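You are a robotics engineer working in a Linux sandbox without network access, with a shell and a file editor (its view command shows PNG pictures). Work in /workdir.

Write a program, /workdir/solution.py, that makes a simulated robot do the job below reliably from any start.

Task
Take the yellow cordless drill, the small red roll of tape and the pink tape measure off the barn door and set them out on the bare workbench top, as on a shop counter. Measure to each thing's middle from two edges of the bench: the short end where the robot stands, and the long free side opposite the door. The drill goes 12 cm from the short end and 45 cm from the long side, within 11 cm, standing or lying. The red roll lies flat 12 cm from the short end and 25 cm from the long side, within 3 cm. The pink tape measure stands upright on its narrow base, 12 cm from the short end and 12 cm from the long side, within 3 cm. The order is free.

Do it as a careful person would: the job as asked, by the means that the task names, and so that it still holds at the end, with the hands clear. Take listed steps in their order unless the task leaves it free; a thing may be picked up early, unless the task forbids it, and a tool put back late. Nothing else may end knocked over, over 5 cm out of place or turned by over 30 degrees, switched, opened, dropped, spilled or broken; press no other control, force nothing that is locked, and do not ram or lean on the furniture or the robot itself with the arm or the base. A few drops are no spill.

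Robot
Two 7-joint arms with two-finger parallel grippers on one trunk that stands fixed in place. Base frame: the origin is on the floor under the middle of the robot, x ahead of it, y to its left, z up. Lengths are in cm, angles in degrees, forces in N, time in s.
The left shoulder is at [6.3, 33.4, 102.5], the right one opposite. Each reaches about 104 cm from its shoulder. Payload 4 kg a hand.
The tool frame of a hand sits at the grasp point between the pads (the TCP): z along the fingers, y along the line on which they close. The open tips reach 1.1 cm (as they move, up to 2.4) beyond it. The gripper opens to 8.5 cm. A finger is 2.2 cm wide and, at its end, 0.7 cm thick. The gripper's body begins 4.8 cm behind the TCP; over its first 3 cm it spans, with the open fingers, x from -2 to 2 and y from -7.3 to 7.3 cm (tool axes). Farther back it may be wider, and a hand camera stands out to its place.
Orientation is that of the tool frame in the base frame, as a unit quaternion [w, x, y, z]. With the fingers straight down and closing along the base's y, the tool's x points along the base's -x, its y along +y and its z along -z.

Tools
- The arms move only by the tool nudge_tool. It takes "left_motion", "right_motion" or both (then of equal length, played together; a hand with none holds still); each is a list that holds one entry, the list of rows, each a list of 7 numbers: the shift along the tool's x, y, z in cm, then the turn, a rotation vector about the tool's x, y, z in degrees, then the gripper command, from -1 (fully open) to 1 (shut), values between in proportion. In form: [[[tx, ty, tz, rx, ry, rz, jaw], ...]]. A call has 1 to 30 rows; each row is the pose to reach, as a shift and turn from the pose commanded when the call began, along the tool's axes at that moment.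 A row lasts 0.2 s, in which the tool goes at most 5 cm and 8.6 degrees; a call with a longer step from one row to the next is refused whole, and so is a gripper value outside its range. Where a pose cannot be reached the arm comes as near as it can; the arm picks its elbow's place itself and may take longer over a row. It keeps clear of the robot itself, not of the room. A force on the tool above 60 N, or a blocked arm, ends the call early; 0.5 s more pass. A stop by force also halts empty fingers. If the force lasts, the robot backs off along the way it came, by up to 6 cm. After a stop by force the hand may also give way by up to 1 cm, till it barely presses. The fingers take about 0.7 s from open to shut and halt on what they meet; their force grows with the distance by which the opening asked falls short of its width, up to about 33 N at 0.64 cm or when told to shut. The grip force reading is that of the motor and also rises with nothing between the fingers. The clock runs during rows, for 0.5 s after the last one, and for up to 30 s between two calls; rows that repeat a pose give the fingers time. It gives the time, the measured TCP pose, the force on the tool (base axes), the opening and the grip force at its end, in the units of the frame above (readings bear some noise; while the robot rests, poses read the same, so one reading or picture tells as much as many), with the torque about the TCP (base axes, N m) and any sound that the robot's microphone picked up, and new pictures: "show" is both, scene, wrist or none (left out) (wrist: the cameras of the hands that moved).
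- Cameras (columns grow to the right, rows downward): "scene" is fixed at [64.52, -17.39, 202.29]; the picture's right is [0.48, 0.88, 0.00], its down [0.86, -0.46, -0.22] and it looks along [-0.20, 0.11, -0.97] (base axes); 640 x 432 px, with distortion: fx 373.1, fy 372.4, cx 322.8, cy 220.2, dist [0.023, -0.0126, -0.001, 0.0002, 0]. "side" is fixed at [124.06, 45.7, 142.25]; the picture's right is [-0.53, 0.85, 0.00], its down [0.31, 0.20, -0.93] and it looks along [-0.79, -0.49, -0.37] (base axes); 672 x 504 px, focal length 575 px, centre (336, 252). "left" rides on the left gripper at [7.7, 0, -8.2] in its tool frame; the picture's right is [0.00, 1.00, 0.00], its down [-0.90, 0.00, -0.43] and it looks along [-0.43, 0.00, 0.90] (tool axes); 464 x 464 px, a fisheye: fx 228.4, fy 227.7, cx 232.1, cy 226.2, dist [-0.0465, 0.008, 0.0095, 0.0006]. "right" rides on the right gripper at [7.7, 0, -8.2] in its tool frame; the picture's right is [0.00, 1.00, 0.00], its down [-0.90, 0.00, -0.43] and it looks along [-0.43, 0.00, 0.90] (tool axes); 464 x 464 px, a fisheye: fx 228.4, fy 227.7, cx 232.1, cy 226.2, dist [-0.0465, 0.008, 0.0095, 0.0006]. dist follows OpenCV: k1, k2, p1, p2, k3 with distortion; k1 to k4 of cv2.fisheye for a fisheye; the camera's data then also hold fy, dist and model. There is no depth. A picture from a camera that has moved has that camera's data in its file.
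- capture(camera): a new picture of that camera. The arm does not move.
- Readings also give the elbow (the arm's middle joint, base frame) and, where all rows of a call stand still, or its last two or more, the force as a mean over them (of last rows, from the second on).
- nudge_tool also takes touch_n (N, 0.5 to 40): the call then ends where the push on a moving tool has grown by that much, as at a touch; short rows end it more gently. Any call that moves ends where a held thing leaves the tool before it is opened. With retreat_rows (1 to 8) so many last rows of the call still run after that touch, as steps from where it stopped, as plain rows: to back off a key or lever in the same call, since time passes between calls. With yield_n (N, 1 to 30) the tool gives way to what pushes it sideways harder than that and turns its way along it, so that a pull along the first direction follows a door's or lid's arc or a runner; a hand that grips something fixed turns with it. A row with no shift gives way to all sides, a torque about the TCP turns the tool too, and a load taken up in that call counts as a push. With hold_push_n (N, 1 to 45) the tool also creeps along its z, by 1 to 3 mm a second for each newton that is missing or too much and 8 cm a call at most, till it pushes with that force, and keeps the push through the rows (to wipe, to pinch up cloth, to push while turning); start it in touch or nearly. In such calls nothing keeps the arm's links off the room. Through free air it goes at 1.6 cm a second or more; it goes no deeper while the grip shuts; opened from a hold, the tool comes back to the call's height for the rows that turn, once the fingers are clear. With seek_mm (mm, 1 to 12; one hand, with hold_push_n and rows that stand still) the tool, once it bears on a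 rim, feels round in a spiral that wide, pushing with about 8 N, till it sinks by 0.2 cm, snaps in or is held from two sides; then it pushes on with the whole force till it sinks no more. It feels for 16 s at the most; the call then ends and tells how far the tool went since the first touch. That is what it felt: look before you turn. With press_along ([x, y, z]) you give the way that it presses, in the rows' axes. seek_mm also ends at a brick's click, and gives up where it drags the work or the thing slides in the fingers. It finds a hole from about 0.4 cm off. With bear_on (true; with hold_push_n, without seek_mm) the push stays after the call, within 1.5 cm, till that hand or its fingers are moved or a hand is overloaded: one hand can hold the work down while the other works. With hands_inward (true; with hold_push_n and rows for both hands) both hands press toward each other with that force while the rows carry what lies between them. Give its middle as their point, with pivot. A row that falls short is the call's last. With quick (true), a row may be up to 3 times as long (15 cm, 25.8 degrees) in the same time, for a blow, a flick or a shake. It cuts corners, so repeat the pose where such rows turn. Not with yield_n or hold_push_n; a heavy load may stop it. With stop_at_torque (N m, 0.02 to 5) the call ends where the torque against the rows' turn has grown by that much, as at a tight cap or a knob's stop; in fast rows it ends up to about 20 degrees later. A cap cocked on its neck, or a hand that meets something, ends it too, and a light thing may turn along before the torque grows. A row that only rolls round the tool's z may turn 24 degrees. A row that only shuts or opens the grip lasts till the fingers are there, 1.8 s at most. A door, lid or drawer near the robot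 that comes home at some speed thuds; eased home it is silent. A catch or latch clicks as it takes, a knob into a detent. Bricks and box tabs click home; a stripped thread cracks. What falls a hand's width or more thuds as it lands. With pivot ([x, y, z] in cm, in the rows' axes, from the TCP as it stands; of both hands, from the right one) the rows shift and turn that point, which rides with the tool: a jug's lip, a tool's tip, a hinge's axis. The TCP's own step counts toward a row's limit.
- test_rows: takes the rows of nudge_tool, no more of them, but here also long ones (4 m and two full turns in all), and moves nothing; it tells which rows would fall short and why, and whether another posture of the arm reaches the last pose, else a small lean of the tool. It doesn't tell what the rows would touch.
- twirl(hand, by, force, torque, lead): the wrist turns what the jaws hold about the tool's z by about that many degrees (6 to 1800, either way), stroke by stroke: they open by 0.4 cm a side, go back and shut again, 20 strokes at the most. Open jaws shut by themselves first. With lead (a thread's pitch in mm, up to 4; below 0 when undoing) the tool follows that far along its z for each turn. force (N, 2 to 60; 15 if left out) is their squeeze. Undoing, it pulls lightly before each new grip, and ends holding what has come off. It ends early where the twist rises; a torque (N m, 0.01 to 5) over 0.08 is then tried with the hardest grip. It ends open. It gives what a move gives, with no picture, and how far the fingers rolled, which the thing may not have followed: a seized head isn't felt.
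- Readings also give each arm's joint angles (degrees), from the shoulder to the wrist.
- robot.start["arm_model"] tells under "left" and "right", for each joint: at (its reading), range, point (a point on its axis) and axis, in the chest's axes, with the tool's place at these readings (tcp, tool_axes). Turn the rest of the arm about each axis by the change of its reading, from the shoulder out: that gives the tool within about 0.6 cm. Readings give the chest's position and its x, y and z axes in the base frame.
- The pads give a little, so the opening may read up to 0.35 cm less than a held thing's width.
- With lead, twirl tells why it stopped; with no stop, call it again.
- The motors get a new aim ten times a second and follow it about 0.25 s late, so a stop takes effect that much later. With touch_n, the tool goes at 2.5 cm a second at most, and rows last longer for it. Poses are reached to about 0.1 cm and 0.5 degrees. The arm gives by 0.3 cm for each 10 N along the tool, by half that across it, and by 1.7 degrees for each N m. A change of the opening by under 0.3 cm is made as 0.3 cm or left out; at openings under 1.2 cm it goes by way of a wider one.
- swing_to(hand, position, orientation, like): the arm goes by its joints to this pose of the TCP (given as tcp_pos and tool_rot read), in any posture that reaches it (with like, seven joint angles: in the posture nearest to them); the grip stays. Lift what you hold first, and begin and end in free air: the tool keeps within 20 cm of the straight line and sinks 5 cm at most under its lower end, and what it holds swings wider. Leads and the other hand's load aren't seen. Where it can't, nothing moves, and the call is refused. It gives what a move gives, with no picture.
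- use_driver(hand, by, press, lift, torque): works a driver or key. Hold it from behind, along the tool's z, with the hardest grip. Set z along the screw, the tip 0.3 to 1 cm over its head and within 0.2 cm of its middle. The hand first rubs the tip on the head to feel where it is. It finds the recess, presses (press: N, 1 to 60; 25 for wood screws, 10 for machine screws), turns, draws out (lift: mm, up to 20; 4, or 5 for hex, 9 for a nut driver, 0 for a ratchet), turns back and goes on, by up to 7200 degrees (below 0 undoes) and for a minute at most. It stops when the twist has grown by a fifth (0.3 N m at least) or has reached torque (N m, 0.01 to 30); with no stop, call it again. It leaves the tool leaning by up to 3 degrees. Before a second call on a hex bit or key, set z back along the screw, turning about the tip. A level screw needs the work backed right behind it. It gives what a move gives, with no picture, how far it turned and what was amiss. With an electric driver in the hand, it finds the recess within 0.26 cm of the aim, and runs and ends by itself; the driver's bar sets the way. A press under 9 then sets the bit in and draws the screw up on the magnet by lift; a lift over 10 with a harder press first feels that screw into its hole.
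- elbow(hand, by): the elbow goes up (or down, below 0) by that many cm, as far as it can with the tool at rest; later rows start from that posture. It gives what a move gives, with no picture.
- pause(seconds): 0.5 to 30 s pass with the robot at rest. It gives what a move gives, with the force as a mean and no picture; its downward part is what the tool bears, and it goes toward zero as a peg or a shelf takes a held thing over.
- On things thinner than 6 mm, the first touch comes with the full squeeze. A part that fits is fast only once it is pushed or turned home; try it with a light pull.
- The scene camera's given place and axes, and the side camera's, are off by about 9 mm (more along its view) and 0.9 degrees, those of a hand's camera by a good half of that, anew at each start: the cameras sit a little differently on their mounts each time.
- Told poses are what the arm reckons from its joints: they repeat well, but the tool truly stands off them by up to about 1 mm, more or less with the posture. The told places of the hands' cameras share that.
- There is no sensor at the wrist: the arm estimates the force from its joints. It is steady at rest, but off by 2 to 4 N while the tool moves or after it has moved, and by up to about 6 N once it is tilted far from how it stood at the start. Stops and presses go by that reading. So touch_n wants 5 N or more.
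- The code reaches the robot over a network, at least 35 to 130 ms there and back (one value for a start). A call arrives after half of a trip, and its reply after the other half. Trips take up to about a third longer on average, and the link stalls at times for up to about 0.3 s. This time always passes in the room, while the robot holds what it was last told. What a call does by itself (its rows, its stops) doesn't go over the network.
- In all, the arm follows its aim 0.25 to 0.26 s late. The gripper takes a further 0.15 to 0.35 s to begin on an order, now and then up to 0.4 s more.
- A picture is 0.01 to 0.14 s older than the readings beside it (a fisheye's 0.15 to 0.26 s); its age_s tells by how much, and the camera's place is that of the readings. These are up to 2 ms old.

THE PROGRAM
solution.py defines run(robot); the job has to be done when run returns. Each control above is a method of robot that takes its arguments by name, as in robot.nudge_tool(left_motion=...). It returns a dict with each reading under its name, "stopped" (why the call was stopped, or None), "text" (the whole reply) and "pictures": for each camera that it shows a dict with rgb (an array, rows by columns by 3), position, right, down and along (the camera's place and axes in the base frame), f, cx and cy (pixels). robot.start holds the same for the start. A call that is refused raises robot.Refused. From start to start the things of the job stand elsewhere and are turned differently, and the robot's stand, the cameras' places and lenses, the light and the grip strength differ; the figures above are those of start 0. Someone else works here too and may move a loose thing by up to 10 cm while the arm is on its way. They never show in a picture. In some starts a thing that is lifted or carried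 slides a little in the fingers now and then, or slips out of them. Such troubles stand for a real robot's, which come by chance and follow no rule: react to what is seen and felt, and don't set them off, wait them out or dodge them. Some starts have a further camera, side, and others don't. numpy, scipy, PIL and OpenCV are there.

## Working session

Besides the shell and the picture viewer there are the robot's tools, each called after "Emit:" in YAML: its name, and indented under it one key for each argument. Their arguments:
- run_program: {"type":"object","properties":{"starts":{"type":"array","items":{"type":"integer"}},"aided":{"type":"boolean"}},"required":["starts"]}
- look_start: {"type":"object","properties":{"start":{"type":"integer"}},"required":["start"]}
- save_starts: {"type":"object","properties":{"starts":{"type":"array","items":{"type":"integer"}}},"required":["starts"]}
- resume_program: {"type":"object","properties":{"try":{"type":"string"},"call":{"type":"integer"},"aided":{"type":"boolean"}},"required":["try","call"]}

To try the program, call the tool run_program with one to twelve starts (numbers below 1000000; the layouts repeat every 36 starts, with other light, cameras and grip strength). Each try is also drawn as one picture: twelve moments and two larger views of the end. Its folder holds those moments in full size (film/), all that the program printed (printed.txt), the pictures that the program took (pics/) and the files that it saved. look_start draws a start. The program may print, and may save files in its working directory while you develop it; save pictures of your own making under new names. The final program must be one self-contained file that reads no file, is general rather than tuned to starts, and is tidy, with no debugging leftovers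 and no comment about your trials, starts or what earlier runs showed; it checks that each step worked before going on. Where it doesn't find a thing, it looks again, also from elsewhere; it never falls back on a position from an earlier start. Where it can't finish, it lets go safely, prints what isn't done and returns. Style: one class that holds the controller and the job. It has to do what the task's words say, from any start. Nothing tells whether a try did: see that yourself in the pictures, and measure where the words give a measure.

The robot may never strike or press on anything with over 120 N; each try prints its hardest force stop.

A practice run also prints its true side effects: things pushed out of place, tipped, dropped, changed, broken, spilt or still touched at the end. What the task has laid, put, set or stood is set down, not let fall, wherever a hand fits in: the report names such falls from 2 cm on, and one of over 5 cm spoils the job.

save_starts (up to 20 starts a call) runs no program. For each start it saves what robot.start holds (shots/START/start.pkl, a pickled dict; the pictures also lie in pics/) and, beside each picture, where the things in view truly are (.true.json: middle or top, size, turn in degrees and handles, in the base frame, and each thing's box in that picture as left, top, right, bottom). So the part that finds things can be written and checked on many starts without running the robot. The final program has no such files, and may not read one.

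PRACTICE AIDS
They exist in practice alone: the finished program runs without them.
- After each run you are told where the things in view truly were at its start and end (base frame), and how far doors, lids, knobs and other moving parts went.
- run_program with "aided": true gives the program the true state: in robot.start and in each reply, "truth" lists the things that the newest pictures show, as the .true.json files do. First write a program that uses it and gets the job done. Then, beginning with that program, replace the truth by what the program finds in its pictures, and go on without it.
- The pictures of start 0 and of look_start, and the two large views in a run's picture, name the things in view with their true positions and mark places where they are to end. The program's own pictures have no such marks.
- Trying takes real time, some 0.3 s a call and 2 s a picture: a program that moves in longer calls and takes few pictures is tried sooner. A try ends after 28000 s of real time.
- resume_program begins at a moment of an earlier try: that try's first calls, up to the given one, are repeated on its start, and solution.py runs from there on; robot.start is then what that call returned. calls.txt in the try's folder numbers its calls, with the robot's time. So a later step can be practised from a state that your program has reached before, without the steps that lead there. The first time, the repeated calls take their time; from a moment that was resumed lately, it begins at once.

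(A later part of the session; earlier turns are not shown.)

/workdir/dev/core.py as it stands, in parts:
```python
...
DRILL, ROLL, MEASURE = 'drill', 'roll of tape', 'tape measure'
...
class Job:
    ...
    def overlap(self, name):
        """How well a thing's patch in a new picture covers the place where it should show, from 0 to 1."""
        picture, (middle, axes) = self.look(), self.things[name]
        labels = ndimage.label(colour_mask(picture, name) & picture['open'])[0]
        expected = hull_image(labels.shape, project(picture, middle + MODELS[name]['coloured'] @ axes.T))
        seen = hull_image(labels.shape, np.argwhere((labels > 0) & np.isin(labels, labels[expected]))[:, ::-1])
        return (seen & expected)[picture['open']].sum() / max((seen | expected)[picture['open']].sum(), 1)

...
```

```bash
cd /workdir && sed -n 330,660p dev/core.py
```

```text
        radius = np.linalg.norm(offset)
        over = self.shoulder['right'][:2] + offset * np.clip(radius, 24, 60) / radius
        return np.array([*over, SAFE_HEIGHT]), facing(heading(offset), 24)

    def travel(self, point, axes):
        """Takes the empty hand to a pose: straight if there is room, else over the top."""
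        here, tool = self.pose()
        parts = np.linspace(0, 1, 25)
        turns = Slerp([0, 1], Rotation.from_matrix([tool, axes]))(parts).as_matrix()
        swept = (here + np.outer(parts, point - here))[:, None] + HAND @ turns.transpose(0, 2, 1)
        depth = self.sunk(swept, self.terrain(3 + int(np.linalg.norm(point - here) / 15)))
        if depth.max() > -2.5:
            for stop in (here, point):
                if stop[2] < SAFE_HEIGHT - 3 and not self.swing(*self.perch(stop)):
                    return False
        return self.swing(point, axes)

    def make_room(self):
        """Turns the left arm aside and raises the right one over the things."""
        point, axes = self.pose('left')
        shoulder, start = self.shoulder['left'], self.azimuth(point, 'left')
        radius = np.linalg.norm((point - shoulder)[:2])
        way = [(shoulder + turn(start + part * (70 - start)) @ (radius + part * (36 - radius), 0, point[2] - shoulder[2]),
                turn(part * (70 - start)) @ axes) for part in np.linspace(0.1, 1, 10)]
        self.move(way, step=4, spin=8, hand='left')
        point, axes = self.pose()
        yaw = self.azimuth(point)
        top = np.array([*point[:2], SAFE_HEIGHT + 2])
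        self.move([(np.array([*point[:2], max(point[2], 124)]), axes), (top, turn(-15, turn(yaw)[:, 1]) @ axes)])
        return self.swing(top, facing(yaw, 15))

    # ---- Seeing ----

    def look(self, camera='right', settle=0.5):
        """A picture with its camera's corrected place (eye), axes, and the pixels that show the room (open)."""
        if camera == 'right' and settle:
            self.now = self.robot.pause(seconds=settle)
        picture = dict(self.robot.capture(camera=camera)['pictures'][camera])
        left, _, right = np.linalg.svd([picture['right'], picture['down'], picture['along']])
        picture['eye'], picture['axes'] = np.array(picture['position']), left @ right
        shown = np.zeros(picture['rgb'].shape[:2], np.uint8)
        shown[3:-3, 3:-3] = 1
        if camera == 'right':
            shown &= cv2.circle(np.zeros_like(shown), (round(picture['cx']), round(picture['cy'])), 224, 1, -1)
            cv2.fillPoly(shown, [GRIPPER_IN_VIEW], 0)
            picture = self.remounted(picture, self.mount)
        return dict(picture, open=shown > 0)

    @staticmethod
    def remounted(picture, mount):
        return dict(picture, eye=picture['eye'] + mount[:3] @ picture['axes'], axes=turn(-1, mount[3:]) @ picture['axes'])

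    def find_bench(self, picture):
        """Searches for the bench's frame that best parts a picture into grey floor, brown door and yellowish bench."""
        red, _, blue = channels(picture, 1.5, 6)
        span, middle = np.arange(-150.0, 151, 2), (60, 0)
        layout = self.floor_plan[::2, ::2]
        parts = [part.astype(np.float32) for part in (layout > BENCH_TOP, layout == BENCH_TOP)]
        anchor, best = (int(-MAP_V[0] / 2), int(-MAP_U[0] / 2)), 0
        for yaw in range(-88, 90, 2):
            corners = np.stack(np.broadcast_arrays(span[:, None], -span), -1) @ turn(yaw)[:2, :2].T + middle
            warmth = sample(picture, np.log(red / blue), np.dstack([corners, np.full(corners.shape[:2], BENCH_TOP + 1)]))
            warmth[np.linalg.norm(corners - middle, axis=-1) > 80] = np.nan
            shown, warmth = np.isfinite(warmth).astype(np.float32), np.nan_to_num(warmth - np.nanmean(warmth))
            (door, on_door), (bench, on_bench) = [
                [cv2.filter2D(image, -1, part, anchor=anchor, borderType=cv2.BORDER_CONSTANT) for image in (warmth, shown)]
                for part in parts]
            score = (door ** 2 / (on_door + 1) + bench ** 2 / (on_bench + 1)
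                     + (door + bench) ** 2 / (shown.sum() - on_door - on_bench + 1)) / (warmth ** 2).sum()
            ahead, aside = np.moveaxis(corners @ turn(yaw)[:2, :2], -1, 0)
            robot_at_end = (ahead > 20) & (ahead < 90) & (aside > -20) & (aside < 80)
            score *= robot_at_end & (bench > 0)
            if score.max() > best:
                best = score.max()
                self.corner, self.bench_yaw = corners[np.unravel_index(score.argmax(), score.shape)], yaw
        return best > 0.4

    def fit_edges(self, pictures):
        """Refines the bench's frame on its two edges, in pictures taken from over its top."""
        across, along = np.meshgrid(np.arange(-6, 6.01, 0.2), np.arange(4.0, 52))
        points, sides = [], []
        for picture, side in product(pictures, (0, 1)):
            if self.uv(picture['eye'])[side] > 0:
                strip = self.at(*((across, along), (along, across))[side], BENCH_TOP)
                colour = picture['rgb'].astype(np.float32)
                warmth = ndimage.gaussian_filter(sample(picture, colour[..., 0] - colour[..., 2], strip), (0.6, 1.5))
                rise = warmth[:, 4:] - warmth[:, :-4]
                for row, gain, inner in zip(strip, rise, warmth[:, -8:].mean(1)):
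                    if not np.isnan(gain).any() and gain.max() > max(4, 0.25 * inner):
                        points.append(row[gain.argmax() + 2])
                        sides.append(side)
        points, sides = np.array(points), np.array(sides, int)
        if np.bincount(sides, minlength=2).min() < 20:
            return False

        def misses(frame):
            return ((points[:, :2] - frame[:2]) @ turn(frame[2])[:2, :2])[np.arange(len(sides)), sides]

        frame = np.r_[self.corner, self.bench_yaw]
        for scale in (1.0, 0.25):
            frame = least_squares(misses, frame, loss='cauchy', f_scale=scale).x
        self.corner, self.bench_yaw = frame[:2], frame[2]
        return np.bincount(sides[abs(misses(frame)) < 0.6], minlength=2).min() >= 20

    def features(self, picture):
        """Features of the wood and the hardware: their points on the bench's plane, rays and descriptors."""
        span = np.arange(-36, 36, 0.15)
        plane = self.at(12 + span[:, None], 40 + span, BENCH_TOP + 2)
        grey = np.log(sample(picture, picture['rgb'].mean(-1), plane) + 10)
        shown = ~np.isnan(grey)
        grey[~shown] = grey[shown].mean()
        detail = (128 + 200 * (grey - cv2.GaussianBlur(grey, (0, 0), 10))).clip(0, 255).astype(np.uint8)
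        keys, descriptors = cv2.SIFT_create(1500, contrastThreshold=0.02).detectAndCompute(
            detail, cv2.erode(shown.astype(np.uint8), np.ones((13, 13))))
        column, row = span[0] + 0.15 * np.array([key.pt for key in keys]).reshape(-1, 2).T
        points = self.at(12 + row, 40 + column, BENCH_TOP + 2)
        along = (points - picture['eye']) @ picture['axes'].T
        return points, along / np.linalg.norm(along, axis=1, keepdims=True), descriptors

    def fit_mount(self, pictures):
        """The shift and turn of the hand camera under which the rays to shared features meet, or None."""
        found, pairs = [self.features(picture) for picture in pictures], []
        for (i, one), (j, other) in combinations(enumerate(found), 2):
            if len(one[0]) and len(other[0]):
                near = (np.linalg.norm(one[0][:, None] - other[0], axis=2) < 5).astype(np.uint8)
                for match in cv2.BFMatcher().knnMatch(one[2], other[2], 2, mask=near):
                    if len(match) == 2 and match[0].distance < 0.7 * match[1].distance:
                        pairs.append((i, j, *one[1][match[0].queryIdx], *other[1][match[0].trainIdx]))
        pairs = np.array(pairs).reshape(-1, 8)
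        eyes, axes = np.array([p['eye'] for p in pictures]), np.array([p['axes'] for p in pictures])

        def gaps(mount):
            i, j = pairs[:, :2].astype(int).T
            twist, moved = turn(1, mount[3:]).T, eyes + mount[:3] @ axes
            normal = np.cross(np.einsum('ni,nij->nj', pairs[:, 2:5] @ twist, axes[i]),
                              np.einsum('ni,nij->nj', pairs[:, 5:] @ twist, axes[j]))
            spread = np.linalg.norm(normal, axis=1)
            return ((moved[j] - moved[i]) * normal).sum(1) / spread, spread

        mount = np.zeros(6)
        gap, spread = gaps(mount)
        pairs = pairs[(spread > 0.15) & (abs(gap) < 3)]
        for scale in (0.5, 0.15, 0.08):
            mount = least_squares(lambda m: np.r_[gaps(m)[0] / scale, m], mount, loss='cauchy').x
        return mount if (abs(gaps(mount)[0]) < 0.15).sum() > max(100, 0.4 * len(pairs)) else None

    def survey(self):
        """Finds the bench, then calibrates the hand camera and measures the edges from close by."""
        if not (self.find_bench(self.look('scene')) or self.find_bench(self.look())):
            return False
        pictures = []
        for u, v in ((12, 40), (10, 32)):
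            self.swing(*self.perch(self.at(u, v, 0)))
            pictures.append(self.look())
            views = [(u, v, 25, roll) for roll in (-135, -45, 45, 135)] + [(u + 12, v - 4, 55, 0), (u - 2, v - 22, 45, 0)]
            for u_view, v_view, tilt, roll in views:
                point = self.at(u_view, v_view, BENCH_TOP + 21)
                if self.swing(point, facing(self.azimuth(point), tilt) @ turn(roll)):
                    pictures.append(self.look())
            self.swing(*self.perch(self.at(u, v + 10, 0)))
            mount = self.fit_mount(pictures)
            if mount is not None:
                corrected = [self.remounted(picture, mount) for picture in pictures]
                if all(self.fit_edges(corrected) for _ in range(3)):
                    self.mount = mount
                    return True
        return False

    def spot(self, name, picture):
        """The rough place of the largest patch of a thing's colour in the working area, or None."""
        mask = cv2.morphologyEx(colour_mask(picture, name).astype(np.uint8), cv2.MORPH_CLOSE, np.ones((5, 5)))
        count, _, stats, centres = cv2.connectedComponentsWithStats(mask)
        if count < 2:
            return None
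        along = rays(picture, centres[1:])
        distance = ((111 if name == DRILL else 91.5) - picture['eye'][2]) / np.minimum(along[:, 2], -0.1)
        points = picture['eye'] + along * distance[:, None]
        u, v = self.uv(points).T
        area = stats[1:, cv2.CC_STAT_AREA] * (distance / picture['f']) ** 2
        area *= (u > -30) & (u < np.where(v > DOOR_EDGE - 4, 70, 45)) & (v > -3) & (v < 130)
        return points[area.argmax()] if area.max() > 6 else None

    def outline(self, name, picture, near, radius):
        """The tangents to a thing's patch within a radius of a point, and which of them the gripper cuts."""
        mask = colour_mask(picture, name)
        count, labels, stats, centres = cv2.connectedComponentsWithStats(mask.astype(np.uint8))
        if count < 2:
            return None
        along, area = rays(picture, centres[1:]), stats[1:, cv2.CC_STAT_AREA]
        area = area * (np.linalg.norm(np.cross(along, near - picture['eye']), axis=1) < radius)
        if area.max() < 60:
            return None
        distance = np.linalg.norm(near - picture['eye'])
        beside = np.linalg.norm(np.cross(along, along[area.argmax()]), axis=1) * distance < 5.5
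        in_open = np.bincount(labels[picture['open']], minlength=count)[1:] > 0.3 * area
        keep = (area == area.max()) | (beside & in_open & (area > 0.04 * area.max()))
        rim = np.vstack(cv2.findContours(np.r_[0, keep][labels].astype(np.uint8), cv2.RETR_EXTERNAL,
                                         cv2.CHAIN_APPROX_NONE)[0])[:, 0]
        along = rays(picture, rim)
        basis = Rotation.align_vectors([along.mean(0), picture['axes'][0]], [UP, (1, 0, 0)], [1e3, 1])[0].as_matrix()
        local = along @ basis
        extent = local[:, :2] / local[:, 2:] @ COMPASS
        column, row = rim[extent.argmax(0)].T
        light = mask | (picture['rgb'][..., 0] > 200)
        return dict(picture=picture, light=light, basis=basis, extent=extent.max(0), whole=picture['open'][row, column])

    @staticmethod
    def overhang(name, outlines, middle, axes):
        """By how many cm the model at a pose stands out beyond each tangent."""
        points, misses = middle + MODELS[name]['coloured'] @ axes.T, []
        for seen in outlines:
            local = (points - seen['picture']['eye']) @ seen['basis']
            miss = ((local[:, :2] / local[:, 2:].clip(1) @ COMPASS).max(0) - seen['extent']) * abs(local[:, 2].mean())
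            misses.append(np.where(seen['whole'], miss, np.minimum(miss, 0)))
        return np.concatenate(misses)

    def fit(self, name, outlines, middle, axes):
        """Slides and turns a resting thing onto its outlines. Gives the misfit in cm and the pose."""
        def posed(change):
            return middle + (*change[:2], 0), turn(10 * change[2]) @ axes

        for _ in range(2):
            middle = self.resting(name, middle, axes)
            result = least_squares(lambda x: np.r_[self.overhang(name, outlines, *posed(x)), 0.03 * x], np.zeros(3),
                                   loss='soft_l1', f_scale=0.1, max_nfev=25)
            middle, axes = posed(result.x)
            if abs(self.resting(name, middle, axes)[2] - middle[2]) < 0.1:
                break
        counted = max(sum(seen['whole'].sum() for seen in outlines), 1)
        return abs(self.overhang(name, outlines, middle, axes)).clip(0, 1).sum() / counted, middle, axes

    @staticmethod
    def wrong_marks(name, outlines, middle, axes):
        """How many of the marks in view contradict a pose."""
        wrong = 0
        for seen, (point, normal, coloured) in product(outlines, MODELS[name]['marks']):
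            point = middle + axes @ point
            sight = seen['picture']['eye'] - point
            if sight @ axes @ normal > 0.25 * np.linalg.norm(sight):
                wrong += abs(sample(seen['picture'], seen['light'], point[None, None])[0, 0] - coloured) > 0.5
        return wrong

    def recognise(self, name, outlines):
        """The misfit and pose of the way of resting that suits the outlines best."""
        eye, sight = outlines[0]['picture']['eye'], outlines[0]['basis'][:, 2]
        fits = []
        for rest, yaw in product(MODELS[name]['rests'], range(0, 360, 45)):
            axes = turn(self.bench_yaw + yaw) @ rest
            height = self.resting(name, self.things[name][0], axes)[2]
            fits.append(self.fit(name, outlines, eye + sight * (height - eye[2]) / sight[2], axes))
        return min(fits, key=lambda fit: fit[0] + 0.03 * self.wrong_marks(name, outlines, *fit[1:]))

    def inspect(self, name):
        """Looks at a thing's rough place from two sides, and measures its pose."""
        near, outlines = self.things[name][0], []
        yaw, heights = self.azimuth(near), self.terrain(5)
        for side in (10, -10) if name == DRILL else (28, -28):
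            for tilt in sorted(range(-20, 75, 5), key=lambda tilt: abs(tilt - 21)):
                axes = turn(side, turn(yaw)[:, 0]) @ facing(yaw, tilt)
                point = near - 16 * axes[:, 2]
                point += UP * max(0, 3 + self.sunk(point + HAND @ axes.T, heights))
                if self.joints(point, axes) is not None:
                    if self.travel(point, axes):
                        outlines.append(self.outline(name, self.look(), near, 13))
                    break
        outlines = [seen for seen in outlines if seen and seen['whole'].mean() > 0.4]
        if not outlines:
            return False
        misfit, *self.things[name] = self.recognise(name, outlines)
        if misfit < MISFIT:
            self.known.add(name)
        return name in self.known

    def find(self, name):
        """Measures a thing's pose: where it was last seen, else where any camera sees it from above."""
        self.known.discard(name)
        if name in self.things and self.inspect(name):
            return True
        for lookout in ((12, 40), (5, 70), (30, 65), (-8, 95), (12, 15)):
            if self.pose()[0][2] < SAFE_HEIGHT - 3:
                self.swing(*self.perch(self.pose()[0]))
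            self.swing(*self.perch(self.at(*lookout, 0)))
            for camera in ('right', 'scene'):
                point = self.spot(name, self.look(camera))
                if point is not None:
                    self.suppose(name, point)
                    if self.inspect(name):
                        return True
                    break
        return False

    def glance(self):
        """Notes in the scene picture the things that have not been seen yet or have been moved."""
        picture = self.look('scene')
        for name in GOALS:
            point = self.spot(name, picture)
            if point is not None:
                if name not in self.things or np.linalg.norm(point - self.in_scene.get(name, point)) > 3:
                    self.suppose(name, point)
                self.in_scene[name] = point

    def suppose(self, name, point):
        self.things[name] = (self.resting(name, point, np.eye(3)), np.eye(3))
        self.known.discard(name)

    def confirm(self, name, leeway):
        """Refines a thing's pose in a new picture. False if it is not within the leeway of where it was."""
        middle, axes = self.things[name]
        seen = self.outline(name, self.look(), middle, 6)
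        if seen:
            misfit, *pose = self.fit(name, [seen], middle, axes)
            if misfit < MISFIT and np.linalg.norm(pose[0] - middle) < leeway:
                if seen['whole'].mean() > 0.6:
                    self.things[name] = (pose[0], axes if name == ROLL and axes[2, 2] > 0.9 else pose[1])
                return True
        self.known.discard(name)
        return False

    def overlap(self, name):
        """How well a thing's patch in a new picture covers the place where it should show, from 0 to 1."""
        picture, (middle, axes) = self.look(), self.things[name]
        labels = ndimage.label(colour_mask(picture, name) & picture['open'])[0]
        expected = hull_image(labels.shape, project(picture, middle + MODELS[name]['coloured'] @ axes.T))
        seen = hull_image(labels.shape, np.argwhere((labels > 0) & np.isin(labels, labels[expected]))[:, ::-1])
        return (seen & expected)[picture['open']].sum() / max((seen | expected)[picture['open']].sum(), 1)

    def held_edges(self, name):
        """The soft edges of a thing's patch between the fingers in a new picture, as a unit vector."""
        mask = colour_mask(self.look(settle=0), name).astype(np.float32)
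        edges = np.dstack(np.gradient(cv2.GaussianBlur(mask, (0, 0), 3)))[BETWEEN_PADS].ravel()
        return edges / (np.linalg.norm(edges) + 1e-9)
```

```bash
cd /workdir && sed -n 660,970p dev/core.py
```

```text
        return edges / (np.linalg.norm(edges) + 1e-9)

    # ---- Planning ----

    def grasps(self, name):
        """The ways to hold a thing as it rests now: the tool's yaw, tilt and point, and the opening."""
        middle, axes = self.things[name]
        if name == DRILL:
            for tilt in (18, 24, 12, 30):
                yield heading(axes[:, 0]), tilt, middle + axes @ (1.3, 0, 0.4), 6.8
            return
        if name == ROLL and axes[2, 2] > 0.9:
            spans = [(self.azimuth(middle) + yaw, 6.1) for yaw in range(90, 270, 15)]
        else:
            widths = np.ptp(MODELS[name]['body'], axis=0)
            spans = [(heading(axis), width) for axis, width in zip(axes.T, widths) if abs(axis[2]) < 0.1]
        ground = middle[2] + (MODELS[name]['body'] @ axes[2]).min()
        for (across, width), side, tilt in product(spans, (-90, 90), range(-40, 75, 5)):
            tool = facing(across + side, tilt)
            tips = np.interp(width, (3, 6.2, 8.5), (2.4, 1.85, 1.1))
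            lowest = ground + 0.25 - tips * tool[2, 2] + 1.1 * abs(tool[2, 0])
            point = middle + 0.4 * UP * (name == MEASURE and axes[2, 2] > 0.9)
            if point[2] < lowest - 0.5:
                point = point - 0.012 * tilt * turn(across + side)[:, 0]
            yield across + side, tilt, np.array([*point[:2], max(point[2], lowest)]), width

    def choose(self, name, place):
        """A plan that brings a thing to a place, else one that rights or turns it within easier reach."""
        retries = self.attempts[name, place]
        aims = [(place, True), (STANDING_SPOT, True), (TURNING_SPOT, False), (STANDING_SPOT, False)]
        if self.things[name][1][2, 2] > 0.9:
            del aims[1:]
        return next(filter(None, (self.plan(name, *aim, retries) for aim in aims)), None)

    def plan(self, name, place, stand_up, retries):
        """The best way to take a thing to a place, or None.

        With stand_up a fallen thing is pitched upright on the way, or so far that it settles upright.
        Without, it is only turned so that the hand can pitch it next time. Repeated retries vary the grasp.
        """
        axes, plans, dice = self.things[name][1], [], np.random.default_rng(retries)
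        for yaw, tilt, point, width in self.grasps(name):
            ahead, across, upright = axes[:, 2] @ turn(yaw)
            crosswise, fallen = abs(across) > 0.5, np.clip(heading((upright, ahead)), -90, 90)
            if not stand_up:
                options = [(0, twist, 100 * (crosswise != (twist == 0))) for twist in (-90, 0, 90)]
            elif not crosswise:
                options = [(fallen * part, twist, 200 * (1 - part) + abs(twist))
                           for part, twist in product(MODELS[name]['pitches'], (0, -45, 45))]
            else:
                continue
            for pitch, twist, cost in options:
                cost += abs(tilt - 20) + abs(tilt + pitch - 20) + 0.4 * abs(wrap(yaw - self.azimuth(point)))
                plans.append(dict(cost=cost, place=place, yaw=yaw, tilt=tilt, point=point, width=width,
                                  pitch=pitch, twist=twist))
        line, heights = self.route(name, place, 20), self.terrain(1, without=name)
        line = line[np.linspace(0, len(line) - 1, 20).astype(int)]
        plans.sort(key=lambda plan: plan['cost'] + dice.uniform(0, 40) * (retries > 1))
        return next((plan for plan in plans if self.feasible(name, plan, line, heights)), None)

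    def attitudes(self, plan, line):
        """The tool's axes along a line of points, from those of the grasp to those at the place."""
        azimuths = np.array([self.azimuth(point) for point in line])
        yaws = azimuths + np.linspace(wrap(plan['yaw'] - azimuths[0]), plan['twist'], len(line))
        tilts = plan['tilt'] + np.linspace(0, plan['pitch'], len(line))
        return np.array([facing(yaw, tilt) for yaw, tilt in zip(yaws, tilts)])

    def feasible(self, name, plan, line, heights):
        """Whether the hand has room at both ends of a carry, and the arm reaches all along it."""
        middle, axes = self.things[name]
        tools = self.attitudes(plan, line)
        points = np.array([self.resting(name, point, turned @ axes) + turned @ (plan['point'] - middle)
                           for point, turned in zip(line, tools @ tools[0].T)])
        ends = [(points[end] - back * tools[end, :, 2], tools[end]) for end in (0, -1) for back in (0, STANDOFF)]
        return (plan['tilt'] + plan['pitch'] < 73
                and all(self.sunk(point + HAND @ tool.T, heights) < -0.2 for point, tool in ends)
                and all(self.joints(*pose) is not None for pose in ends + list(zip(points + 2 * UP, tools))))

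    def route(self, name, place, least):
        """At least so many points, up to 1 cm apart, along which a thing would fall as little as can be."""
        start, end = self.things[name][0], self.at(*place, 0)
        radius = int(np.hypot(*MODELS[name]['body'][MODELS[name]['body'][:, 2] < 0].T[:2]).clip(0, 6).max())
        drop = (self.terrain(radius + 2, without=name) + self.widen(-self.floor_plan, MODELS[name]['foot'])).clip(0, 15)
        cost = 1 + 2 * drop + 2 * ndimage.gaussian_filter(drop, 2.5) + 3 * (self.widen(-self.floor_plan, 9) == 0)
        index = np.arange(cost.size).reshape(cost.shape)
        inner = index[2:-2, 2:-2].ravel()
        graph = sparse.csr_matrix((cost.size, cost.size))
        for du, dv in ((1, 0), (0, 1), (1, 1), (1, -1), (2, 1), (2, -1), (1, 2), (1, -2)):
            other = inner + du * cost.shape[1] + dv
            graph += sparse.csr_matrix((np.hypot(du, dv) * (cost.flat[inner] + cost.flat[other]), (inner, other)), graph.shape)
        nodes = [index[self.cells(start)]]
        ahead = dijkstra(graph, directed=False, indices=index[self.cells(end)], return_predecessors=True)[1]
        while ahead[nodes[-1]] >= 0:
            nodes.append(ahead[nodes[-1]])
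        rows, columns = np.unravel_index(nodes, cost.shape)
        line = np.vstack([start[:2], self.at(MAP_U[rows], MAP_V[columns], 0)[1:-1, :2], end[:2]])
        length = np.r_[0, np.cumsum(np.linalg.norm(np.diff(line, axis=0), axis=1))]
        marks = np.linspace(0, length[-1], max(int(length[-1]) + 2, least))
        line = np.stack([np.interp(marks, length, column) for column in line.T], -1)
        line[1:-1] = ndimage.gaussian_filter1d(line, 1.5, axis=0, mode='nearest')[1:-1]
        return np.c_[line, np.zeros(len(line))]

    def legs(self, name, plan, held):
        """Cuts the carry into legs that end over level ground: (poses, whether it passes over a drop)."""
        middles = self.route(name, plan['place'], int((abs(plan['pitch']) + abs(plan['twist'])) / 4))
        tools = self.attitudes(plan, middles)
        line = (middles - tools @ held[0]) * (1, 1, 0)
        body = held[0] + MODELS[name]['body'] @ held[1].T
        heights = self.terrain(2, without=name)
        lowest = np.maximum(self.sunk(line[:, None] + body @ tools.transpose(0, 2, 1), heights) + CARRY_GAP,
                            self.sunk(line[:, None] + HAND @ tools.transpose(0, 2, 1), heights) + 0.5)
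        apart = abs(np.arange(len(line))[:, None] - np.arange(len(line)))
        line[:, 2] = (lowest - 2.2 * (apart - 0.5).clip(0)).max(1)
        footing = -self.widen(-self.floor_plan, MODELS[name]['foot'])[self.cells(middles)]
        exposed = line[:, 2] + (body @ tools[:, 2].T).min(0) - footing > CARRY_GAP + 0.5
        exposed = ndimage.binary_dilation(exposed, iterations=2) | (abs(plan['pitch']) > 10)
        longest, legs, first = 8 if name == DRILL else 25, [], 0
        for last in range(1, len(line)):
            if last == len(line) - 1 or not exposed[last] and (
                    exposed[last - 1] or exposed[last + 1] or last - first >= longest):
                legs.append((list(zip(line[first:last + 1], tools[first:last + 1])), exposed[first:last + 1].any()))
                first = last
        return legs

    # ---- Handling ----

    def load(self):
        return -self.now['right_contact_force'][2]

    def approach(self, name, plan):
        """Brings the open fingers round a thing, checking on the way that it has stayed where it was."""
        middle, axes = self.things[name]
        offset, tool = axes.T @ (plan['point'] - middle), axes.T @ facing(plan['yaw'], plan['tilt'])
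        if not self.travel(plan['point'] - STANDOFF * (axes @ tool)[:, 2], axes @ tool):
            return False
        for distance in (7, 0):
            if not self.confirm(name, 1.2):
                return False
            middle, axes = self.things[name]
            way = [(middle + axes @ (offset - along * tool[:, 2]), axes @ tool) for along in (distance + 5, distance)]
            if not self.move(way, step=0.6, touch_n=14):
                return False
        plan['yaw'] = heading((axes @ tool)[:, 1]) + 90
        return self.overlap(name) > 0.6

    def carry(self, name, plan):
        """Shuts the fingers and carries the thing over its place. Stops where it slides or snags."""
        empty = self.load()
        self.grip(1.0)
        width = self.now['right_gripper_width']
        if abs(width - plan['width']) > 0.5:
            return False
        (point, tool), (middle, axes) = self.pose(), self.things[name]
        held = (tool.T @ (middle - point), tool.T @ axes)
        edges = None if name == DRILL else self.held_edges(name)

        def still_held():
            point, tool = self.pose()
            self.things[name] = (point + tool @ held[0], tool @ held[1])
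            if abs(self.now['right_gripper_width'] - width) > 0.25:
                return False
            return self.load() - empty > 9 if name == DRILL else self.held_edges(name) @ edges > 0.6

        legs = self.legs(name, plan, held)
        sag = self.lift(CARRY_GAP)
        for way, exposed in legs:
            if not still_held():
                return False
            if not self.move([(point - sag * UP, tool) for point, tool in way], **PACE[name]):
                if exposed:
                    self.get_across(name, way, width)
                still_held()
                return False
            sag = 0
        return still_held()

    def lift(self, height):
        """Raises the hand. Gives the sag under the new load, which the arm makes up for on its next move."""
        goal = self.pose()[0][2] + height
        self.shift(height * UP, step=0.6)
        self.now = self.robot.pause(seconds=1)
        return np.clip(goal - self.pose()[0][2], 0, 0.7)

    def get_across(self, name, way, width):
        """After a stop over a step: lifts a thing that has slid clear again and takes it on to level ground."""
        for rise in (1.5, 3.0, 4.5):
            if self.now['right_gripper_width'] < 0.93 * width:
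                return
            reached = np.argmin([np.linalg.norm(point + (rise - 1.5) * UP - self.pose()[0]) for point, _ in way])
            self.lift(1.5)
            if self.move([(point + rise * UP, tool) for point, tool in way[reached:]], **PACE[name]):
                return

    def set_down(self, name, empty):
        """Lowers what the fingers hold until the furniture bears it."""
        middle, axes = self.things[name]
        resting = self.resting(name, middle, axes)
        if middle[2] - resting[2] > 0.25 and (name != DRILL or self.load() - empty > 9):
            self.shift(resting - middle - 0.3 * UP, step=0.3, touch_n=10)
        for _ in range(3):
            if name == DRILL and self.load() - empty > 4:
                self.shift(-UP * (self.load() - empty) / 33, step=0.2)
        self.things[name] = (resting, axes)

    def let_go(self, name, empty):
        """Sets down what is still between the fingers, opens them and draws the hand back."""
        holding = self.jaw > 0 and self.now['right_gripper_width'] > 1.2
        if holding:
            self.set_down(name, empty)
            self.grip(-1.0)
        point, tool = self.pose()
        back = point - STANDOFF * tool[:, 2]
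        rise = 6 * UP if self.jaw > 0 or holding else -6 * tool[:, 2]
        self.move([(point + rise, tool), (np.array([*back[:2], max(back[2], point[2] + 9)]), tool)], step=1.5)
        if self.jaw > 0:
            self.grip(-1.0)

    def transfer(self, name, place):
        """One attempt to bring a thing to a place."""
        plan = self.choose(name, place)
        self.attempts[name, place] += 1
        if plan is None:
            return
        self.in_scene.pop(name, None)
        near = self.approach(name, plan)
        empty = self.load()
        try:
            arrived = near and self.carry(name, plan)
        finally:
            if near or np.linalg.norm(self.pose()[0] - plan['point']) < STANDOFF - 2:
                self.let_go(name, empty)
        if not (arrived and abs(plan['pitch']) < 10 and self.confirm(name, 1.5)):
            self.known.discard(name)
        self.glance()

    # ---- The job ----

    def distance(self, name, place):
        return np.linalg.norm(self.uv(self.things[name][0]) - place) if name in self.things else np.inf

    def done(self, name):
        return (name in self.known and self.distance(name, GOALS[name]) < TOLERANCE[name]
                and (name == DRILL or self.things[name][1][2, 2] > 0.9))

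    def next_step(self):
        """The thing to see to next and where it goes, or None. The tall drill goes last and waits aside."""
        small = [name for name in (ROLL, MEASURE) if not self.done(name) and name not in self.abandoned]
        if not small:
            return None if self.done(DRILL) or DRILL in self.abandoned else (DRILL, GOALS[DRILL])
        name = min(small, key=lambda name: (self.attempts[name, GOALS[name]] // 3, self.distance(name, (0, DOOR_EDGE))))
        parked = DRILL in self.known and self.distance(DRILL, PARKING) < 7 or self.attempts[DRILL, PARKING] >= 6
        behind_it = self.distance(DRILL, GOALS[DRILL]) < 8 and self.distance(name, (12, 10)) < 20
        return (name, GOALS[name]) if parked or behind_it or DRILL in self.abandoned else (DRILL, PARKING)

    def step_back(self):
        return self.travel(*self.perch(self.at(-2, 30, 0)))

    def review(self):
        """Steps back and looks whether all things still are where they were put."""
        self.step_back()
        moved = {name for name in self.known if self.overlap(name) < 0.35}
        self.known -= moved
        return not moved

    def work(self):
        picture, reviews = self.look(), 0
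        for name in (ROLL, MEASURE):
            point = self.spot(name, picture)
            if point is not None:
                self.suppose(name, point)
        self.glance()
        for _ in range(100):
            step = self.next_step()
            needed = [DRILL] if step == (DRILL, PARKING) else GOALS
            unknown = [name for name in needed if name not in self.known | self.abandoned]
            if unknown:
                self.abandoned.update(name for name in unknown if not self.find(name))
            elif self.attempts[step] >= 15:
                self.abandoned.add(step[0])
            elif step:
                self.transfer(*step)
            elif reviews == 3:
                break
            elif self.review():
                return
            else:
                reviews += 1
        self.step_back()

    def run(self):
        try:
            if self.make_room() and self.survey():
                self.work()
            else:
                print('The bench could not be measured, so nothing was moved.')
        except Exception as error:
            print('Stopped early:', repr(error))
        missing = [name for name in GOALS if not self.done(name)]
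        print('Not done: ' + ', '.join(missing) + ' not in place.' if missing else 'All three things are in place.')


def run(robot):
    Job(robot).run()
```

```bash
cd /workdir && grep -h -i -E "overlap|review" runs/013_*/log.txt | cut -c1-200 | head -40; python3 -m pyflakes dev/core.py 2>&1 | head; awk 'length>125' dev/core.py | wc -l
```

```text
  <overlap drill pic14 0.0s: 0.79 uvz=[-13.82  73.93 112.6 ] yaw=-22.4 up=1.00 err=[-0.1  -0.04 -0.  ] dyaw=0.6 ttilt=90
  <overlap roll of tape pic23 0.0s: 0.95 uvz=[25.56 69.02 91.35] yaw=-140.1 up=1.00 err=[ 0.11 -0.12  0.05] dyaw=-125.1 ttilt=0
  <overlap tape measure pic33 0.0s: 0.99 uvz=[41.16 62.48 93.9 ] yaw=45.3 up=1.00 err=[-0.05 -0.    0.  ] dyaw=0.3 ttilt=0
  <overlap drill pic46 0.0s: 0.68 uvz=[-11.87  97.38 112.65] yaw=-108.8 up=1.00 err=[ 0.2  -0.21  0.05] dyaw=0.2 ttilt=90
review 
 <overlap roll of tape pic49 0.1s: 0.95 uvz=[12.14 25.04 86.98] yaw=-92.3 up=1.00 err=[ 0.07 -0.23  0.07] dyaw=-125.3 ttilt=0
 <overlap drill pic50 0.0s: 0.86 uvz=[ 11.58  45.06 108.28] yaw=-27.4 up=1.00 err=[-0.12 -0.04  0.08] dyaw=-0.4 ttilt=90
 <overlap tape measure pic51 0.0s: 0.94 uvz=[11.91 11.9  89.53] yaw=92.0 up=1.00 err=[0.16 0.06 0.03] dyaw=-0.0 ttilt=0
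<review  pic51 0.1s: True 
  <overlap drill pic14 0.0s: 0.74 uvz=[-13.9   74.16 112.6 ] yaw=23.7 up=1.00 err=[-0.02 -0.11  0.  ] dyaw=0.7 ttilt=90
  <overlap roll of tape pic23 0.0s: 0.00 LOW uvz=[ 5.54 65.44 91.35] yaw=-89.8 up=1.00 err=[-3.16 -7.73  0.05] dyaw=122.2 ttilt=0
  <overlap roll of tape pic29 0.0s: 0.94 uvz=[13.2  68.62 91.35] yaw=-1.7 up=1.00 err=[-0.09 -0.04  0.05] dyaw=-149.7 ttilt=0
  <overlap tape measure pic40 0.1s: 1.00 uvz=[48.28 68.7  93.9 ] yaw=90.2 up=1.00 err=[0.02 0.   0.  ] dyaw=0.2 ttilt=0
  <overlap drill pic53 0.0s: 0.65 uvz=[-13.07  96.28 112.61] yaw=-35.6 up=1.00 err=[ 0.12 -0.2   0.01] dyaw=0.4 ttilt=90
review 
 <overlap roll of tape pic58 0.0s: 0.96 uvz=[11.31 25.63 86.95] yaw=40.3 up=1.00 err=[-0.13  0.04  0.05] dyaw=-142.7 ttilt=0
 <overlap drill pic59 0.0s: 0.90 uvz=[ 10.48  45.98 108.2 ] yaw=33.1 up=1.00 err=[-0.03  0.02 -0.  ] dyaw=-0.9 ttilt=90
 <overlap tape measure pic60 0.0s: 0.93 uvz=[11.92 11.85 89.51] yaw=143.2 up=1.00 err=[ 0.19 -0.03  0.01] dyaw=-0.8 ttilt=0
<review  pic60 0.1s: True 
  <overlap drill pic18 0.1s: 0.80 uvz=[-13.71  73.92 112.6 ] yaw=-23.3 up=1.00 err=[ 0.   -0.15 -0.  ] dyaw=-0.3 ttilt=90
  <overlap roll of tape pic27 0.0s: 0.97 uvz=[13.59 68.6  91.35] yaw=4.6 up=1.00 err=[-0.17  0.    0.05] dyaw=175.6 ttilt=0
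  <overlap tape measure pic37 0.0s: 0.99 uvz=[44.16 70.41 93.9 ] yaw=45.0 up=1.00 err=[-0.06 -0.11  0.  ] dyaw=0.0 ttilt=0
  <overlap drill pic50 0.0s: 0.77 uvz=[-11.99  96.88 112.62] yaw=-113.3 up=1.00 err=[ 0.17 -0.11  0.02] dyaw=0.7 ttilt=90
review 
 <overlap roll of tape pic53 0.0s: 0.95 uvz=[12.13 25.28 86.96] yaw=59.6 up=1.00 err=[-0.28  0.07  0.06] dyaw=174.6 ttilt=0
 <overlap drill pic54 0.0s: 0.89 uvz=[ 11.77  45.27 108.27] yaw=-25.0 up=1.00 err=[ 0.02 -0.22  0.07] dyaw=-0.0 ttilt=90
 <overlap tape measure pic55 0.0s: 0.94 uvz=[11.78 11.91 89.51] yaw=96.1 up=1.00 err=[-0.06  0.05  0.01] dyaw=0.1 ttilt=0
<review  pic55 0.1s: True 
  <overlap drill pic14 0.0s: 0.82 uvz=[-13.83  73.94 112.6 ] yaw=21.9 up=1.00 err=[ 0.2 -0.1  0. ] dyaw=-0.1 ttilt=90
  <overlap roll of tape pic23 0.0s: 0.96 uvz=[ 3.71 67.96 91.35] yaw=-46.1 up=1.00 err=[0.18 0.08 0.05] dyaw=-123.1 ttilt=0
  <overlap tape measure pic33 0.0s: 0.97 uvz=[17.24 69.8  93.9 ] yaw=91.6 up=1.00 err=[ 0.04 -0.2   0.  ] dyaw=1.6 ttilt=0
  <overlap drill pic45 0.0s: 0.86 uvz=[-12.01  96.91 112.64] yaw=-27.2 up=1.00 err=[0.21 0.01 0.04] dyaw=0.8 ttilt=90
review 
 <overlap tape measure pic48 0.0s: 0.95 uvz=[11.91 12.04 89.53] yaw=136.8 up=1.00 err=[-0.05 -0.09  0.03] dyaw=-0.2 ttilt=0
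 <overlap roll of tape pic49 0.0s: 0.97 uvz=[11.98 25.13 86.98] yaw=-15.8 up=1.00 err=[ 0.16 -0.03  0.08] dyaw=-122.8 ttilt=0
 <overlap drill pic50 0.0s: 0.84 uvz=[ 12.03  45.12 108.23] yaw=28.0 up=1.00 err=[ 0.15 -0.04  0.03] dyaw=0.0 ttilt=90
<review  pic50 0.1s: True 
  <overlap drill pic14 0.0s: 0.82 uvz=[-13.77  74.   112.6 ] yaw=22.1 up=1.00 err=[-0.09 -0.12 -0.  ] dyaw=0.1 ttilt=90
  <overlap roll of tape pic23 0.0s: 0.98 uvz=[25.46 67.85 91.35] yaw=-136.7 up=1.00 err=[ 0.21 -0.05  0.05] dyaw=-106.7 ttilt=0
  <overlap tape measure pic33 0.0s: 0.97 uvz=[33.27 64.   93.9 ] yaw=90.5 up=1.00 err=[0.02 0.07 0.  ] dyaw=0.5 ttilt=0
python3.13: No module named pyflakes
1
```

```bash
cd /workdir && grep -h -E "^  <overlap drill" runs/0{10,11,12,13}_*/log.txt | awk '{print $5}' | sort -n | uniq -c | head -50; echo; grep -h -E "^  <overlap (roll|tape)" runs/0{10,11,12,13}_*/log.txt | sed -E 's/.*s: ([0-9.]+).*/\1/' | sort -n | uniq -c | head -50; awk 'length>125 {print FNR": "length}' dev/core.py
```

```text
      1 0.65
      2 0.67
      2 0.68
      1 0.70
      1 0.72
      2 0.73
      1 0.74
      2 0.75
      2 0.76
      5 0.77
      6 0.78
      3 0.79
      5 0.80
     13 0.81
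      6 0.82
      2 0.83
      1 0.84
      3 0.85
      1 0.86

      3 0.00
      3 0.03
      1 0.88
      1 0.90
      1 0.91
      3 0.92
      2 0.93
      5 0.94
      5 0.95
     10 0.96
      9 0.97
     20 0.98
     11 0.99
      2 1.00
749: 127
```

```bash
cd /workdir && python3 - <<'E'
p='dev/core.py'
s=open(p).read()
a="        return self.overlap(name) > 0.6\n"
assert s.count(a)==1
s=s.replace(a,"        return self.overlap(name) > (0.5 if name == DRILL else 0.6)\n")
a="""            graph += sparse.csr_matrix((np.hypot(du, dv) * (cost.flat[inner] + cost.flat[other]), (inner, other)), graph.shape)
"""
b="""            weights = np.hypot(du, dv) * (cost.flat[inner] + cost.flat[other])
            graph += sparse.csr_matrix((weights, (inner, other)), graph.shape)
"""
assert s.count(a)==1
s=s.replace(a,b)
open(p,'w').write(s)
E
cp dev/core.py solution.py && python3 -c "import solution" && awk 'length>120 {print FNR": "length}' solution.py
```

```text
109: 121
149: 121
151: 122
352: 122
380: 122
391: 121
395: 123
484: 122
```

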